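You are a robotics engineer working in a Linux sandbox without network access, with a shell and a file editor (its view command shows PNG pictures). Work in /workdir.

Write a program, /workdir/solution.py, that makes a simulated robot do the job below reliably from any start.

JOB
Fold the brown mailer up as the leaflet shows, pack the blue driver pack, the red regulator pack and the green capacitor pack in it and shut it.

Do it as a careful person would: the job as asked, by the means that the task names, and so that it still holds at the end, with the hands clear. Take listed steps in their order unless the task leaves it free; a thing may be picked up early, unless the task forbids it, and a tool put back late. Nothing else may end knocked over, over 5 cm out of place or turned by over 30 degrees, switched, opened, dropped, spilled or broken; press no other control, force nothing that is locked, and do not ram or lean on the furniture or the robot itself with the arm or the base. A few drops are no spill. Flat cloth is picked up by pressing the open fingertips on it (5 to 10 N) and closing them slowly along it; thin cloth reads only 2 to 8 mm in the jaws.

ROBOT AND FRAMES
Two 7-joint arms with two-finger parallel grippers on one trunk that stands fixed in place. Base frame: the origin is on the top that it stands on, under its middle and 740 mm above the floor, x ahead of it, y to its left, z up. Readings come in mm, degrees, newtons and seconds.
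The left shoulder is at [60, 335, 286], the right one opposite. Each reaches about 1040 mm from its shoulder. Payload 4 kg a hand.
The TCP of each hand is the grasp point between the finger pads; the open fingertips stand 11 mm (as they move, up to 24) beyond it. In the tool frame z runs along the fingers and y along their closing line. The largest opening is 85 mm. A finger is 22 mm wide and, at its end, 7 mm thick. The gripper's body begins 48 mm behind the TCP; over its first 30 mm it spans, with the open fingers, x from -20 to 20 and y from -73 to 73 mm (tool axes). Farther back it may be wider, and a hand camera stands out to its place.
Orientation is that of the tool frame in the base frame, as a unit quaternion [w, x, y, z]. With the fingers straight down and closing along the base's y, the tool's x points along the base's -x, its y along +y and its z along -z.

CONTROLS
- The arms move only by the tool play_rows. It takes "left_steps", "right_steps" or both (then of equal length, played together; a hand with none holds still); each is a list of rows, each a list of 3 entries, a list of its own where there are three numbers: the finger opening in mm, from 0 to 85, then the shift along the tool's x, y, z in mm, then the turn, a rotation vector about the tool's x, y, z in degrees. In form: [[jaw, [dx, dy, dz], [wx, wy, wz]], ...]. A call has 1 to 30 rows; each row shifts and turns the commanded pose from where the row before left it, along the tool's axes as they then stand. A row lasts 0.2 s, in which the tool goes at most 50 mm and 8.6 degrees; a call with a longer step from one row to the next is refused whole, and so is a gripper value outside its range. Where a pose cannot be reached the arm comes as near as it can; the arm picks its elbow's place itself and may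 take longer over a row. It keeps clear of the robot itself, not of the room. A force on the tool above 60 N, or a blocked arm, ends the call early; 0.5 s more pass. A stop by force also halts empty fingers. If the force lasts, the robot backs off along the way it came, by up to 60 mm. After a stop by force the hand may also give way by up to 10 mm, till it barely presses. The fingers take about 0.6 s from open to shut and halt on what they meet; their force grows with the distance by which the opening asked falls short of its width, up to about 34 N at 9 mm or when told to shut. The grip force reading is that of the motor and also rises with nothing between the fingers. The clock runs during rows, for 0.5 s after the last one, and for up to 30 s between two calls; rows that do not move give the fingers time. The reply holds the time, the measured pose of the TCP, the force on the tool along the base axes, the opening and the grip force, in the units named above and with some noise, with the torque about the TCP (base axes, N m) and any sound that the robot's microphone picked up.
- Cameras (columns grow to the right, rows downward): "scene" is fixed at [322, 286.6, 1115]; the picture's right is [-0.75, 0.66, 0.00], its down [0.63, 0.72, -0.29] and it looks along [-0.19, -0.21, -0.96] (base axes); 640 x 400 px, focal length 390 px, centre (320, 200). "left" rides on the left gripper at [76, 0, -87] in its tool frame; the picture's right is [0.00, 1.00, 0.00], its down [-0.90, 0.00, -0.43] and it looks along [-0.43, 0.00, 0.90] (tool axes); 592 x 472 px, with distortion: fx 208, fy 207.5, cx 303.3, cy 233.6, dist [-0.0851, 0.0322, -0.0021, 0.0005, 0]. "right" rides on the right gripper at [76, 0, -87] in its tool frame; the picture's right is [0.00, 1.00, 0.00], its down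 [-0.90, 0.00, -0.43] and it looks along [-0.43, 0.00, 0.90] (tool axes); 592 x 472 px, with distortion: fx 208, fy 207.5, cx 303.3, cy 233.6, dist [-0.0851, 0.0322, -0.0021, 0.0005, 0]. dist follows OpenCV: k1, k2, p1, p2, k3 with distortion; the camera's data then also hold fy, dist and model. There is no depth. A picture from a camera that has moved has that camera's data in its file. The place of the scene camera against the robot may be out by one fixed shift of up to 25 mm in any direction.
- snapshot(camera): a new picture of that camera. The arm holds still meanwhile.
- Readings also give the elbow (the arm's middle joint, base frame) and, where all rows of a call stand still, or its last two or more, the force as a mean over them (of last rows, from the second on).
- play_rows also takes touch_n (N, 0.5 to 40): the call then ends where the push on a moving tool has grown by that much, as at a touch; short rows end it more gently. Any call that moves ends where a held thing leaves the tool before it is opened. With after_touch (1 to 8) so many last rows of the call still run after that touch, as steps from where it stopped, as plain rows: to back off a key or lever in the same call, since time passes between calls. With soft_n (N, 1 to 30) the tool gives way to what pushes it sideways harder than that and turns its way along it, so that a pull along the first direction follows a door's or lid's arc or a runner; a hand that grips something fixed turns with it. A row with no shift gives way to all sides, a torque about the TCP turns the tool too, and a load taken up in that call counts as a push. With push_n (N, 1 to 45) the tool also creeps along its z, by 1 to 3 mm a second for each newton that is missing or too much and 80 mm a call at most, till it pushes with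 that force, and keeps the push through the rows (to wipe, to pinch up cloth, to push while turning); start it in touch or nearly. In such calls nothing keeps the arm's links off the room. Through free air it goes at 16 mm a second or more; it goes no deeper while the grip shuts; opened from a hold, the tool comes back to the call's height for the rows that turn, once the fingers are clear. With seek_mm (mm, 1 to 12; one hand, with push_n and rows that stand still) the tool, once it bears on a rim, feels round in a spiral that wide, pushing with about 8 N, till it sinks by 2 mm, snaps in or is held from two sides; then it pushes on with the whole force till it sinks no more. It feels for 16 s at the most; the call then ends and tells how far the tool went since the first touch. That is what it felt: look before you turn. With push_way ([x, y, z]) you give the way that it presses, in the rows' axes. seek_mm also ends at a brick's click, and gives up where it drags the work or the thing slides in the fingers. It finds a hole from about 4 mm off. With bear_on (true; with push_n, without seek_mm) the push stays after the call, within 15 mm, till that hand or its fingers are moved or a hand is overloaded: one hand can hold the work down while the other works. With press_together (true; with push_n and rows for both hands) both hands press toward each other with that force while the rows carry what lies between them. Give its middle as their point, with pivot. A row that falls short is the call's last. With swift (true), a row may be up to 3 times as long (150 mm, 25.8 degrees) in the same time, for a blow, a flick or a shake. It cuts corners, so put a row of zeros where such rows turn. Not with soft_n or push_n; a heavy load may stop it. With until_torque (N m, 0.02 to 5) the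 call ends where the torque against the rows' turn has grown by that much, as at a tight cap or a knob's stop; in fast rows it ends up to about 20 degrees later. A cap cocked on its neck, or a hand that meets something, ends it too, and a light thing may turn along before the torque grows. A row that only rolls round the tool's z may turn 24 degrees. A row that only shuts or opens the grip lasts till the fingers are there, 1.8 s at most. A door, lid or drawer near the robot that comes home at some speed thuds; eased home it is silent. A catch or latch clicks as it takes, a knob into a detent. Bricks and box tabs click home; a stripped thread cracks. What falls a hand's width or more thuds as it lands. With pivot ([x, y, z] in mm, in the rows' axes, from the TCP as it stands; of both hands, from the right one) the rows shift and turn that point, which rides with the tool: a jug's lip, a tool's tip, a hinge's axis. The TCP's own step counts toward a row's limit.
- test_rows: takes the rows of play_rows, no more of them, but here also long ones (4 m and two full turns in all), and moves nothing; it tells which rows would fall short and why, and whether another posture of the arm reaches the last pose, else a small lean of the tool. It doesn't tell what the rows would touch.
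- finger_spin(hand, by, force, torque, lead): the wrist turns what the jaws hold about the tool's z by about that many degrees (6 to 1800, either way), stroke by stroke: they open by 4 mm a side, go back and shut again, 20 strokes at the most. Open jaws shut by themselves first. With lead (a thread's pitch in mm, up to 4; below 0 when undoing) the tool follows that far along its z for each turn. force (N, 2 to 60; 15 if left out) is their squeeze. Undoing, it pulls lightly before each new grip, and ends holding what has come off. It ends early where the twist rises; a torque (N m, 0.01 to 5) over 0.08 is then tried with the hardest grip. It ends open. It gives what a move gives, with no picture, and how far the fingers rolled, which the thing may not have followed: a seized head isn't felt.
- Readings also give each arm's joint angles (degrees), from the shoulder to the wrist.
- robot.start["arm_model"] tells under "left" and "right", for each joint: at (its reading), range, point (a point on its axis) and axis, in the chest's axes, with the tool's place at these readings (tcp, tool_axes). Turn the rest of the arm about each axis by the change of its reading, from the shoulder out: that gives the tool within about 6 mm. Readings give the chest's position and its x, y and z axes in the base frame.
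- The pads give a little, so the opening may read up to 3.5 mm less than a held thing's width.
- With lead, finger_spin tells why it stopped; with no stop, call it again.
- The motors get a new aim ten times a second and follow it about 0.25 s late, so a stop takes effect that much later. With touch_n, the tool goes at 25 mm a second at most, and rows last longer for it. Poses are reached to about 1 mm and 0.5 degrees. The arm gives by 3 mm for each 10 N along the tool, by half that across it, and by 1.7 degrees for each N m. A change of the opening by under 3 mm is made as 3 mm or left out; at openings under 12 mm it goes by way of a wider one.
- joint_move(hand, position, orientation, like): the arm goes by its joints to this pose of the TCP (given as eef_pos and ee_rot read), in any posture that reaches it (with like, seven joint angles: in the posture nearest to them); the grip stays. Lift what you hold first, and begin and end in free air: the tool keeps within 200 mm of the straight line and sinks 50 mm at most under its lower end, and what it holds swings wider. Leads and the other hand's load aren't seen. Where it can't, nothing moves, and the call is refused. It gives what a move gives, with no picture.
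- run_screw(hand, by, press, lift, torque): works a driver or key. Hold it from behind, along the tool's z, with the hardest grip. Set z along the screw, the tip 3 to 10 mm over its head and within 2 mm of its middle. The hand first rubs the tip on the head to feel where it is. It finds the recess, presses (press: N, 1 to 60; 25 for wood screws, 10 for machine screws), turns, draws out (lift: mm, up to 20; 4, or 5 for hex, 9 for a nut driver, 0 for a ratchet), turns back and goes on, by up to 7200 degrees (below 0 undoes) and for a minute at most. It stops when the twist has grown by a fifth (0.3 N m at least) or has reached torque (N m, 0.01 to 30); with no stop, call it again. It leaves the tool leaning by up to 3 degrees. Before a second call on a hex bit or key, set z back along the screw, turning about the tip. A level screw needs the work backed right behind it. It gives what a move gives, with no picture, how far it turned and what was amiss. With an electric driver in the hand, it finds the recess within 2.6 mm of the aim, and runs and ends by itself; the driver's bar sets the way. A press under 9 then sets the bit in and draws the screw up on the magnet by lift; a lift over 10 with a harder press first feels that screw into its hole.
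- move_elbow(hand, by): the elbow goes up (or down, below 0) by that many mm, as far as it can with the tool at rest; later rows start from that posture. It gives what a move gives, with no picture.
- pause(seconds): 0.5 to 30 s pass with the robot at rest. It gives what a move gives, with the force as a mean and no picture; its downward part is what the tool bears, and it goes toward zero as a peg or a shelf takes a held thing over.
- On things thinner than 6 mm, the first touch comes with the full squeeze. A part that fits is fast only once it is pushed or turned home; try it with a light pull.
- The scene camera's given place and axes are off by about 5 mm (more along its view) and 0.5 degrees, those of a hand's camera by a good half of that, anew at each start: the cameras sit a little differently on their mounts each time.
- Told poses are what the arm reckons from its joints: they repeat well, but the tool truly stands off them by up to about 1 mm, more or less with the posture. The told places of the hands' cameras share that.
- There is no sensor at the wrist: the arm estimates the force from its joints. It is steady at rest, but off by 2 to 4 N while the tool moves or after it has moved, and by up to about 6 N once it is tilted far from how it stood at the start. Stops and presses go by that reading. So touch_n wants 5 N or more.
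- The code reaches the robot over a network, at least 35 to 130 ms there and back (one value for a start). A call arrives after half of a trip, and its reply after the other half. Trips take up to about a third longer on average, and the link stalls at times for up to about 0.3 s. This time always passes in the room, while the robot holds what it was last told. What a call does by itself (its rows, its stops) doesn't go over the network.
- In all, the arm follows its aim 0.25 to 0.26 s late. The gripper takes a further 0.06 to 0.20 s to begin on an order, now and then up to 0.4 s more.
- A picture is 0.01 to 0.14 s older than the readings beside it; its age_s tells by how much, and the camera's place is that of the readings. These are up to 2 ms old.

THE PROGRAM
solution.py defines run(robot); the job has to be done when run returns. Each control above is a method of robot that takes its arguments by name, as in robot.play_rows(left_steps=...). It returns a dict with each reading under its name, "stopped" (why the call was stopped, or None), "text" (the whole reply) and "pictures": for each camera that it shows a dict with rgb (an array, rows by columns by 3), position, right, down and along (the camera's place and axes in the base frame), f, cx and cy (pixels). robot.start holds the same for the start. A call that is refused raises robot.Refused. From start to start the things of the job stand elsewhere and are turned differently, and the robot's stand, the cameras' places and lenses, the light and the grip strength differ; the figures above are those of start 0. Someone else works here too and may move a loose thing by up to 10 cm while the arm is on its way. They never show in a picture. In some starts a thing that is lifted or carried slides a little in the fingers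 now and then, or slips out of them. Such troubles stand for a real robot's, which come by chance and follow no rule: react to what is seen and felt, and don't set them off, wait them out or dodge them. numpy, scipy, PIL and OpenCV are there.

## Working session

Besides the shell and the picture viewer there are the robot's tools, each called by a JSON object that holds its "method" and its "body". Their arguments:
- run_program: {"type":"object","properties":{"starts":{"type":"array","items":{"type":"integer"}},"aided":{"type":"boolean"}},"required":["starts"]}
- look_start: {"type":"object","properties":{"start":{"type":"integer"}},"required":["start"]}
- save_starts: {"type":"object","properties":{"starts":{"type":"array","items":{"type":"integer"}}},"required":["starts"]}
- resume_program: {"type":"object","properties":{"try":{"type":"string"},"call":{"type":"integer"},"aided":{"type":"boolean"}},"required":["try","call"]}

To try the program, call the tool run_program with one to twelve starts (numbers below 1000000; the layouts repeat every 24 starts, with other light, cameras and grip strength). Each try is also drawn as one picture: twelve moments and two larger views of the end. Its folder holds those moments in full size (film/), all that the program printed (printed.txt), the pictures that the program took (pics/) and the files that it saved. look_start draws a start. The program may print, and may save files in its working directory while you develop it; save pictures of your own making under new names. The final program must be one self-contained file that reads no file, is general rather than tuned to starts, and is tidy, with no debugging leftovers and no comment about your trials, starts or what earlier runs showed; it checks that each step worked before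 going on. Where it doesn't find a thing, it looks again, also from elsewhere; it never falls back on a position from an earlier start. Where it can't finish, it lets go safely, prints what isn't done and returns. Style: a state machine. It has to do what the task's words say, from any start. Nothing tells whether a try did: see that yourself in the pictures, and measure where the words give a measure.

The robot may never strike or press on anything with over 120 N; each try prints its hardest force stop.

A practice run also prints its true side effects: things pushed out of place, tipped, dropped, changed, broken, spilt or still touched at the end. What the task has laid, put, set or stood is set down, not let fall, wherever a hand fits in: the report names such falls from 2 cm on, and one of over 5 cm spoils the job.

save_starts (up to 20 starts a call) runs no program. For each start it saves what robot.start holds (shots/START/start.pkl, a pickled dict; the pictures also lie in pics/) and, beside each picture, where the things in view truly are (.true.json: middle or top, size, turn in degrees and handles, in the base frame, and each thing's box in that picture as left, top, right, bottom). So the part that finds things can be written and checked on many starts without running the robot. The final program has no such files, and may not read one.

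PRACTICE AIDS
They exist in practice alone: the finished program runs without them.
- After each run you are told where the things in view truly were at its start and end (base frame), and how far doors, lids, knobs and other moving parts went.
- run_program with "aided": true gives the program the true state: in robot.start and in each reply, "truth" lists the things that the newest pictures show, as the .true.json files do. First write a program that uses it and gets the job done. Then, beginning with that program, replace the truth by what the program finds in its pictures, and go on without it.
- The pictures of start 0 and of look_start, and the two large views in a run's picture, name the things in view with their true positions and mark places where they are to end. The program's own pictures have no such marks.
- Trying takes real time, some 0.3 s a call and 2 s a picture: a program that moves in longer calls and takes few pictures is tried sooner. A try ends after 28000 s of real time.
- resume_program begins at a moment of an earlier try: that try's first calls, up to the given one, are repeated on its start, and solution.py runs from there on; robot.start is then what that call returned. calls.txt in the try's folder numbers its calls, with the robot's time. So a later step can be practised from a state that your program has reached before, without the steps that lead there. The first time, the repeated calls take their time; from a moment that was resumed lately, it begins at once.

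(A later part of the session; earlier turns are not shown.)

View /workdir/tmp/a.png

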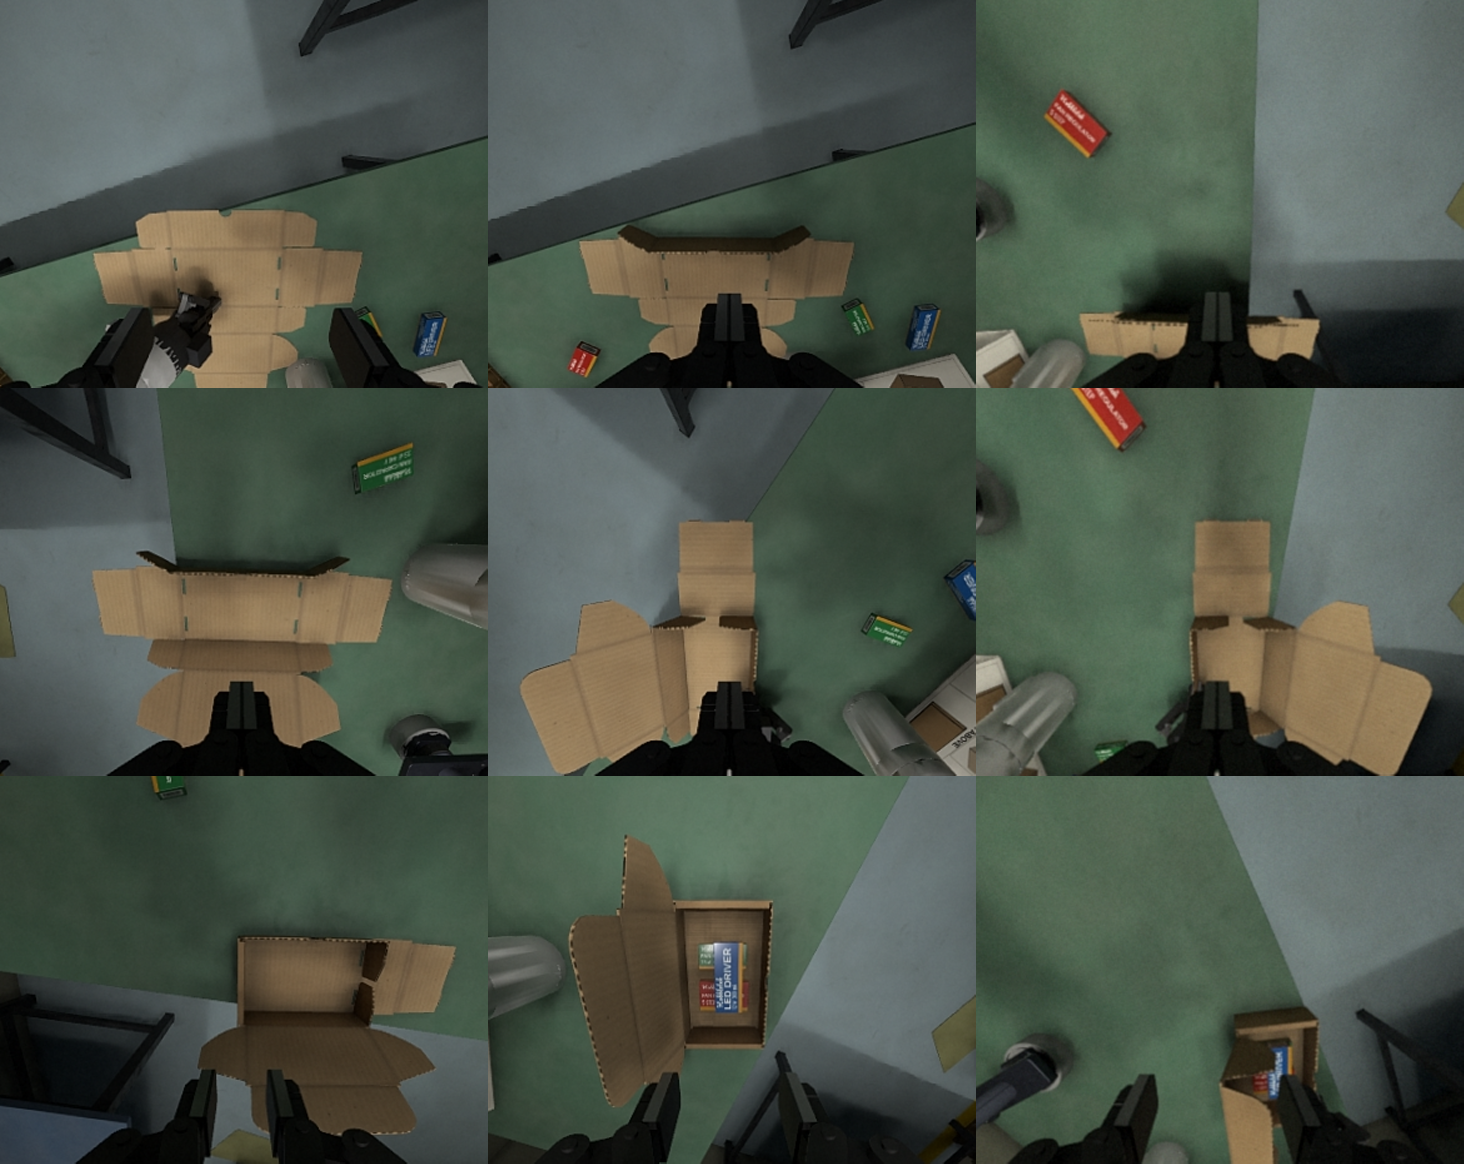

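```bash
cd /workdir; ls; ls dev; wc -l dev/*.py
```

```text
dev
old
pics
runs
shots
solution.py
start0
tmp
__pycache__
a_geom.py
b_kin.py
build.py
c_model.py
clear.py
d_bot.py
f_ops.py
g_plan.py
go.sh
h_job.py
i_steps.py
lg.sh
lib0.py
maps.py
maps2.py
mock.py
offclear.py
offplan.py
rooms.py
run.py
sheet.py
starts.pkl
steps.sh
vis0.py
x.py
   149 dev/a_geom.py
    98 dev/b_kin.py
     5 dev/build.py
    78 dev/c_model.py
    50 dev/clear.py
    95 dev/d_bot.py
   329 dev/f_ops.py
   298 dev/g_plan.py
   267 dev/h_job.py
   135 dev/i_steps.py
    78 dev/lib0.py
    17 dev/maps.py
    29 dev/maps2.py
    77 dev/mock.py
    27 dev/offclear.py
    35 dev/offplan.py
    13 dev/rooms.py
   113 dev/run.py
     7 dev/sheet.py
    15 dev/vis0.py
   117 dev/x.py
  2032 total
```

```bash
cd /workdir; cat dev/a_geom.py dev/b_kin.py dev/c_model.py dev/d_bot.py
```

```text
import re
from itertools import groupby, product

import cv2
import numpy as np
from scipy import ndimage, sparse
from scipy.sparse.csgraph import dijkstra
from scipy.spatial import cKDTree
from scipy.spatial.transform import Rotation

HANDS = ("left", "right")
OTHER = {"left": "right", "right": "left"}
SIDE = {"left": 1, "right": -1}
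EX, EY, EZ = np.eye(3)


# ---------------------------------------------------------------- geometry

def vec(*values):
    return np.array(values, float)


def unit(v):
    return np.asarray(v, float) / np.linalg.norm(v)


def dot(a, b):
    return a[..., 0] * b[..., 0] + a[..., 1] * b[..., 1] + a[..., 2] * b[..., 2]


def turn(axis, degrees):
    return Rotation.from_rotvec(unit(axis) * np.radians(degrees)).as_matrix()


def cos(degrees):
    return np.cos(np.radians(degrees))


def sin(degrees):
    return np.sin(np.radians(degrees))


def wrap(degrees):
    return degrees - 360.0 * np.rint(degrees / 360.0)


def upright(camera_side):
    """Tool orientation with the fingers straight down and the camera on the given side."""
    x = unit([camera_side[0], camera_side[1], 0.0])
    return np.column_stack([x, np.cross(-EZ, x), -EZ])


def lean(toward, degrees):
    """Rotation that tips the wrist of an upright hand toward a level direction."""
    return turn(np.cross(EZ, toward), degrees)


class Place:
    """A frame lying on the table: origin and turn about the vertical."""

    def __init__(self, x, y, yaw):
        self.x, self.y, self.yaw = float(x), float(y), float(yaw)
        self.origin = vec(x, y, 0)
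        self.axes = turn(EZ, yaw)

    def to_base(self, points):
        return np.asarray(points, float) @ self.axes.T + self.origin

    def from_base(self, points):
        return (np.asarray(points, float) - self.origin) @ self.axes

    def poses(self, path):
        return [Pose(self.to_base(p.at), self.axes @ p.axes, p.jaw, p.rows) for p in path]

    def __repr__(self):
        return f"({self.x:.1f}, {self.y:.1f}, {self.yaw:.1f} deg)"


class Pose:
    """A waypoint of a hand: TCP, tool axes, opening, and the least number of rows to get there."""

    def __init__(self, at, axes, jaw, rows=1):
        self.at, self.axes, self.jaw, self.rows = np.asarray(at, float), axes, float(jaw), rows

    def moved(self, shift=(0, 0, 0), jaw=None, rows=1):
        return Pose(self.at + np.asarray(shift, float), self.axes, self.jaw if jaw is None else jaw, rows)

    def back(self, distance, jaw=None, rows=1):
        return self.moved(-distance * self.axes[:, 2], jaw, rows)

    def raised(self, height):
        return self.moved((0, 0, max(0.0, height - self.at[2])))

    def swung(self, axis, centre, degrees, rows=1):
        spin = turn(axis, degrees)
        return Pose(centre + spin @ (self.at - centre), spin @ self.axes, self.jaw, rows)

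    def kept(self, seconds):
        return self.moved(rows=round(5 * seconds))


FINGER_HALF_WIDTH = 11.0
FINGER_THICKNESS = 7.5


def tip_reach(jaw):
    """How far the fingertips stand beyond the TCP at this opening."""
    return np.sqrt(57.15 ** 2 - (jaw / 2 - 5.3) ** 2) - 32.9


def tip_corners(axes, jaw, finger=None):
    """Corners of the fingertips' ends from the TCP; `finger` is a direction that picks one of the two."""
    sides = (-1, 1) if finger is None else (np.sign(axes[:, 1] @ finger),)
    corners = [(sx * FINGER_HALF_WIDTH, sy * (jaw / 2 + t), tip_reach(jaw))
               for sx in (-1, 1) for sy in sides for t in (0, FINGER_THICKNESS)]
    return np.array(corners) @ axes.T


def tip_at(point, axes, jaw=0.0, toward=(), finger=None, rows=1):
    """The pose that puts the middle of the fingertip at `point`, or, along each of the
    mutually square directions in `toward`, its foremost corner."""
    corners = tip_corners(axes, jaw, finger)
    offset = corners.mean(0)
    for direction in toward:
        offset = offset + direction * ((corners @ direction).max() - offset @ direction)
    return Pose(np.asarray(point, float) - offset, axes, jaw, rows)


def angle_between(a, b):
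    return np.degrees(np.arccos(np.clip((np.sum(a.axes * b.axes) - 1) / 2, -1, 1)))


def between(a, b, share):
    spin = Rotation.from_matrix(a.axes.T @ b.axes).as_rotvec()
    return Pose(a.at + share * (b.at - a.at), a.axes @ Rotation.from_rotvec(share * spin).as_matrix(),
                a.jaw + share * (b.jaw - a.jaw))


def spread(start, path, step, swing):
    """The path cut into steps of at most `step` mm and `swing` degrees."""
    poses = []
    for goal in path:
        angle = angle_between(start, goal)
        count = int(max(goal.rows, np.ceil(np.linalg.norm(goal.at - start.at) / step), np.ceil(angle / swing)))
        for i in range(1, count + 1):
            poses.append(between(start, goal, i / count).moved(jaw=goal.jaw))
        start = goal
    return poses



# ---------------------------------------------------------------- arm model

SWIVELS = np.float32([0, -15, 15, -30, 30])
HAND_BALLS = np.float32([(0, 0, -250, 48), (0, 0, -200, 48), (0, 0, -155, 46), (-12, 0, -105, 46), (65, 0, -160, 42),
                         (72, 0, -105, 34), (0, 40, -65, 30), (0, -40, -65, 30), (0, 0, -30, 28), (0, 0, 8, 15)])
ARM_BALLS = np.float32([*[55] * 4, *[50] * 4, *HAND_BALLS[:, 3]])


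def bearing(y, x):
    return np.degrees(np.arctan2(y, x))


def unwound(angles, period):
    """Angles along the last axis with their jumps by whole periods taken out."""
    jumps = np.rint(np.diff(angles, prepend=angles[..., :1]) / period)
    return angles - period * np.cumsum(jumps, -1)


class Arm:
    """Shoulder-elbow-wrist model of one arm, for choosing among ways to do a step."""

    def __init__(self, hand, start):
        model = start["arm_model"][hand]
        points = np.array(model["point"]) + np.array(start["chest position"])
        tcp = np.array(model["tcp"]) + np.array(start["chest position"])
        self.hand = hand
        self.shoulder = np.float32([points[0][0], points[0][1], points[1][2]])
        self.upper, self.fore, self.tool = (float(np.linalg.norm(b - a)) for a, b in
                                            ((points[1], points[3]), (points[3], points[5]), (points[5], tcp)))
        self.limits = [float(high) for _, high in model["range"]]
        self.mirror = -float(np.sign(model["axis"][0][2]))
        x, y, _ = np.array(model["tool_axes"]) @ (points[5] - points[3])
        self.roll_zero = 90.0 * round((model["at"][6] * self.mirror - bearing(y, -x)) / 90.0 + 2 * (model["at"][5] < 0))

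    def follow(self, at, axes):
        """For m paths of n poses each: the least slack to the joints' limits (degrees) with the best
        swivel of the elbow, and the joint angles, elbows and wrists along the way."""
        at, axes = np.float32(at), np.float32(axes)
        wrist = at - self.tool * axes[..., 2]
        reach = np.sqrt(dot(wrist - self.shoulder, wrist - self.shoulder))
        along = (wrist - self.shoulder) / reach[..., None]
        left = np.stack([-along[..., 1], along[..., 0], 0 * reach], -1) / np.hypot(along[..., :1], along[..., 1:2])
        up = np.cross(along, left)
        first, second = (np.arccos(np.clip((a ** 2 + reach ** 2 - b ** 2) / (2 * a * reach), -1, 1))
                         for a, b in ((self.upper, self.fore), (self.fore, self.upper)))
        bend, c, s = np.degrees(first + second), np.cos(second), np.sin(second)
        rise, sway = cos(SWIVELS)[:, None, None], sin(SWIVELS)[:, None, None]
        x, y, z = ([dot(axes[..., i], way) for way in (along, up, left)] for i in range(3))
        fore_x, fore_y, fore_z = (c * t[0] - s * (rise * t[1] + sway * t[2]) for t in (x, y, z))
        plain = bearing(rise * z[2] - sway * z[1], -c * (rise * z[1] + sway * z[2]) - s * z[0])
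        roll = unwound(plain, 180)
        roll -= 180 * np.sign(roll[..., :1]) * (np.abs(roll[..., :1]) > 125)
        flips = np.rint((roll - plain) / 180)
        pitch = np.degrees(np.arccos(np.clip(fore_z, -1, 1)))
        spin = unwound(wrap(bearing(fore_y, -fore_x) + self.roll_zero + 180 * flips), 360)
        slack = np.minimum.reduce([self.limits[4] - np.abs(roll), self.limits[5] - pitch, self.limits[6] - np.abs(spin),
                                   75 - np.abs(np.diff(roll, prepend=roll[..., :1]))]).min(2)
        slack = np.minimum(slack, np.minimum(2 * (self.limits[3] - bend), bend - 10).min(1)) - np.abs(SWIVELS)[:, None] / 4
        best = np.minimum(slack, 25).argmax(0)
        pick = best, np.arange(len(at))
        out = rise[best] * up + sway[best] * left
        upper = np.cos(first)[..., None] * along + np.sin(first)[..., None] * out
        joints = np.stack([*self.shoulder_joints(upper, np.cross(out, along)), bend, self.mirror * roll[pick],
                           pitch[pick] * (1 - 2 * (flips[pick] % 2)), self.mirror * spin[pick]], -1)
        return slack[pick], joints, self.shoulder + self.upper * upper, wrist

    def shoulder_joints(self, upper, hinge):
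        """The first three joint angles, from the directions of the upper arm and of the elbow's axis."""
        across = upper[..., 0] * hinge[..., 1] - upper[..., 1] * hinge[..., 0]
        sign = np.where(across < 0, -1, 1)
        return (-self.mirror * bearing(sign * upper[..., 1], sign * upper[..., 0]),
                sign * np.degrees(np.arccos(np.clip(upper[..., 2], -1, 1))),
                self.mirror * bearing(sign * hinge[..., 2], sign * across))

    def balls(self, at, axes, elbow, wrist):
        """Centres of the balls (radii in ARM_BALLS) that cover the arm and its hand."""
        upper = [self.shoulder + share * (elbow - self.shoulder) for share in (0.4, 0.6, 0.8, 1.0)]
        fore = [elbow + share * (wrist - elbow) for share in (0.25, 0.5, 0.75, 1.0)]
        hand = at[..., None, :] + HAND_BALLS[:, :3] @ np.swapaxes(axes, -1, -2)
        return np.concatenate([np.stack(upper + fore, -2), hand], -2, dtype=np.float32)


def sampled(path):
    """Places and axes along a path, at fairly even steps and at its lowest and most leaning."""
    poses, dense = path[:1], spread(path[0], [p.moved() for p in path[1:]], 110.0, 20.0)
    marked = [min(dense, key=lambda p: p.at[2]), max(dense, key=lambda p: p.axes[2, 2]), dense[-1]]
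    for pose in dense:
        if pose in marked or np.linalg.norm(pose.at - poses[-1].at) / 40 + angle_between(pose, poses[-1]) / 12 > 1:
            poses.append(pose)
    return np.array([p.at for p in poses]), np.array([p.axes for p in poses])


def gap(centres, radii, other_centres, other_radii):
    """Least distance between two sets of balls, over the last two axes of each."""
    apart = np.sqrt(sum((centres[..., :, None, i] - other_centres[..., None, :, i]) ** 2 for i in range(3)))
    return (apart - radii[:, None] - other_radii).min((-1, -2))


# ---------------------------------------------------------------- the mailer
# Its frame: origin under the middle of the bottom, x along the length, y toward the lid.

CARD = 3.0
HALF_LENGTH, HALF_WIDTH, WALL = 98.0, 59.0, 67.0
EAR_CREASE, WING_CREASE = 95.0, 87.0
WALL_TOP, INNER_WALL, SIDE_END = 7.0, 65.0, 237.0
LID, FLAP = 115.0, 62.0


def mirrored(half):
    return half + [(-x, y) for x, y in reversed(half)]


def mailer_panels():
    """name: (parent, point on the crease, way from the crease into the panel, flat outline)"""
    panels = {
        "bottom": (None, (0, 0), (0, 1), mirrored([(98, -59), (98, 59)])),
        "front": ("bottom", (0, -59), (0, -1),
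                  mirrored([(4, -116.5), (9, -121), (10, -126), (95, -126), (95, -59)])),
        "back": ("bottom", (0, 59), (0, 1), mirrored([(95, 59), (95, 126)])),
        "lid": ("back", (0, 126), (0, 1), mirrored([(87, 126), (87, 241)])),
        "flap": ("lid", (0, 241), (0, 1), mirrored([(83, 241), (83, 280), (80, 292), (72, 300), (60, 303)])),
    }
    for s in (1, -1):
        for name, parent, crease, outline in (
                ("front ear", "front", 95, [(95, -61), (150, -61), (150, -111), (128, -123), (95, -123)]),
                ("back ear", "back", 95, [(95, 61), (150, 61), (150, 111), (128, 123), (95, 123)]),
                ("outer", "bottom", 98, [(98, -59), (165, -59), (165, 59), (98, 59)]),
                ("top", ("outer", s), 165, [(165, -57), (172, -57), (172, 57), (165, 57)]),
                ("inner", ("top", s), 172, [(172, -56), (237, -54), (237, 54), (172, 56)]),
                ("wing", "lid", 87, [(87, 130), (115, 143), (137, 162), (146, 180), (146, 215),
                                     (135, 228), (87, 238)])):
            panels[name, s] = (parent, (s * crease, 0), (s, 0), [(s * x, y) for x, y in outline])
    return panels


PANELS = mailer_panels()


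def panel_frames(angles):
    """For each panel the turn and shift that take it from the flat blank to where it stands."""
    frames = {"bottom": (np.eye(3), np.zeros(3))}
    for name, (parent, point, way, _) in PANELS.items():
        if parent is not None:
            fold = cv2.Rodrigues(np.radians(angles.get(name, 0.0)) * vec(way[1], -way[0], 0))[0]
            pivot = vec(*point, CARD / 2)
            axes, shift = frames[parent]
            frames[name] = (axes @ fold, axes @ (pivot - fold @ pivot) + shift)
    return frames


def on_panel(angles, name, x, y, z=CARD / 2):
    axes, shift = panel_frames(angles)[name]
    return axes @ vec(x, y, z) + shift


def panel_points(outline, step):
    """Points along a panel's outline and over its face."""
    corners = np.array(outline, np.float32)
    points = [p for a, b in zip(corners, np.roll(corners, -1, 0))
              for p in np.linspace(a, b, int(np.linalg.norm(b - a) / step) + 1, endpoint=False)]
    xs, ys = (np.arange(low + step, high - step / 2, 1.5 * step) for low, high in zip(corners.min(0), corners.max(0)))
    points += [(x, y) for x in xs for y in ys if cv2.pointPolygonTest(corners, (float(x), float(y)), False) > 0]
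    return np.column_stack([points, np.full(len(points), CARD / 2)])


PANEL_POINTS = {name: panel_points(panel[3], 30) for name, panel in PANELS.items()}


def mailer_points(angles):
    frames = panel_frames(angles)
    return np.vstack([points @ frames[name][0].T + frames[name][1] for name, points in PANEL_POINTS.items()])


PACKS = {"red": vec(75, 46, 22), "green": vec(70, 36, 22), "blue": vec(100, 40, 22)}


# ---------------------------------------------------------------- moving the hands

class Trouble(Exception):
    """A step went otherwise than planned."""


class Hands:
    """Both arms: keeps the readings and the pose that each hand was last sent to."""

    def __init__(self, robot):
        self.robot = robot
        self.reading = dict(robot.start)
        self.aim = {hand: self.pose(hand) for hand in HANDS}
        self.laden = False

    def pose(self, hand):
        w, x, y, z = self.reading[hand + "_ee_rot"]
        return Pose(self.reading[hand + "_eef_pos"], Rotation.from_quat([x, y, z, w]).as_matrix(),
                    np.clip(self.width(hand), 0, 85))

    def width(self, hand):
        return self.reading[hand + "_grip_width"]

    def joints(self, hand):
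        return np.array(self.reading[hand + "_joint angles"], float)

    def force(self, hand):
        return np.array(self.reading[hand + "_wrist_force"], float)

    def note(self, reply):
        self.reading.update(reply)
        return reply

    def wait(self, seconds):
        self.note(self.robot.pause(seconds=seconds))

    def look(self, camera):
        return self.note(self.robot.snapshot(camera=camera))["pictures"][camera]

    def resync(self, hand):
        self.aim[hand] = self.pose(hand).moved(jaw=self.aim[hand].jaw)

    def rows(self, hand, poses):
        rows, last = [], self.aim[hand]
        for pose in poses:
            spin = Rotation.from_matrix(last.axes.T @ pose.axes).as_rotvec()
            rows.append([pose.jaw, (last.axes.T @ (pose.at - last.at)).tolist(), np.degrees(spin).tolist()])
            last = pose
        return rows

    def play(self, paths, step=45.0, swing=8.0, **options):
        """Moves the hands along their paths together; returns why that was stopped, or None. Card
        that slips off the fingertips stops a call too: then the rest of the path is taken up again."""
        poses = {hand: spread(self.aim[hand], path, step, swing) for hand, path in paths.items()}
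        count = max(len(p) for p in poses.values())
        poses = {hand: p + p[-1:] * (count - len(p)) for hand, p in poses.items()}
        while count:
            part = {hand: p[:30] for hand, p in poses.items()}
            steps = {hand + "_steps": self.rows(hand, p) for hand, p in part.items()}
            stopped = self.note(self.robot.play_rows(**steps, **options))["stopped"]
            row = re.search(r"row (\d+)", stopped or "")
            done = min(int(row[1]) if row else 30, count)
            self.aim.update({hand: p[done - 1] for hand, p in part.items()})
            short = [hand for hand in part if np.linalg.norm(self.pose(hand).at - self.aim[hand].at) > 25]
            if stopped or short:
                aims = dict(self.aim)
                for hand in HANDS:
                    self.resync(hand)
                if self.laden or "left the tool" not in (stopped or ""):
                    return stopped or f"the {short[0]} arm fell short"
                for hand in HANDS:
                    if hand not in paths and np.linalg.norm(aims[hand].at - self.aim[hand].at) > 2:
                        self.go(hand, [aims[hand]])
                return self.play({hand: p[done:] or p[-1:] for hand, p in poses.items()}, step, swing, **options)
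            poses, count = {hand: p[done:] for hand, p in poses.items()}, count - done
        return None

    def go(self, hand, path, step=45.0, swing=8.0):
        stopped = self.play({hand: path}, step, swing)
        if stopped:
            raise Trouble(stopped)

    def joint_move(self, hand, pose, like):
        x, y, z, w = Rotation.from_matrix(pose.axes).as_quat().tolist()
        try:
            reply = self.robot.joint_move(hand=hand, position=pose.at.tolist(), orientation=[w, x, y, z],
                                          like=[float(angle) for angle in like])
        except self.robot.Refused as refusal:
            raise Trouble(str(refusal)) from refusal
        self.note(reply)
        self.resync(hand)
        if reply["stopped"]:
            raise Trouble(reply["stopped"])
```

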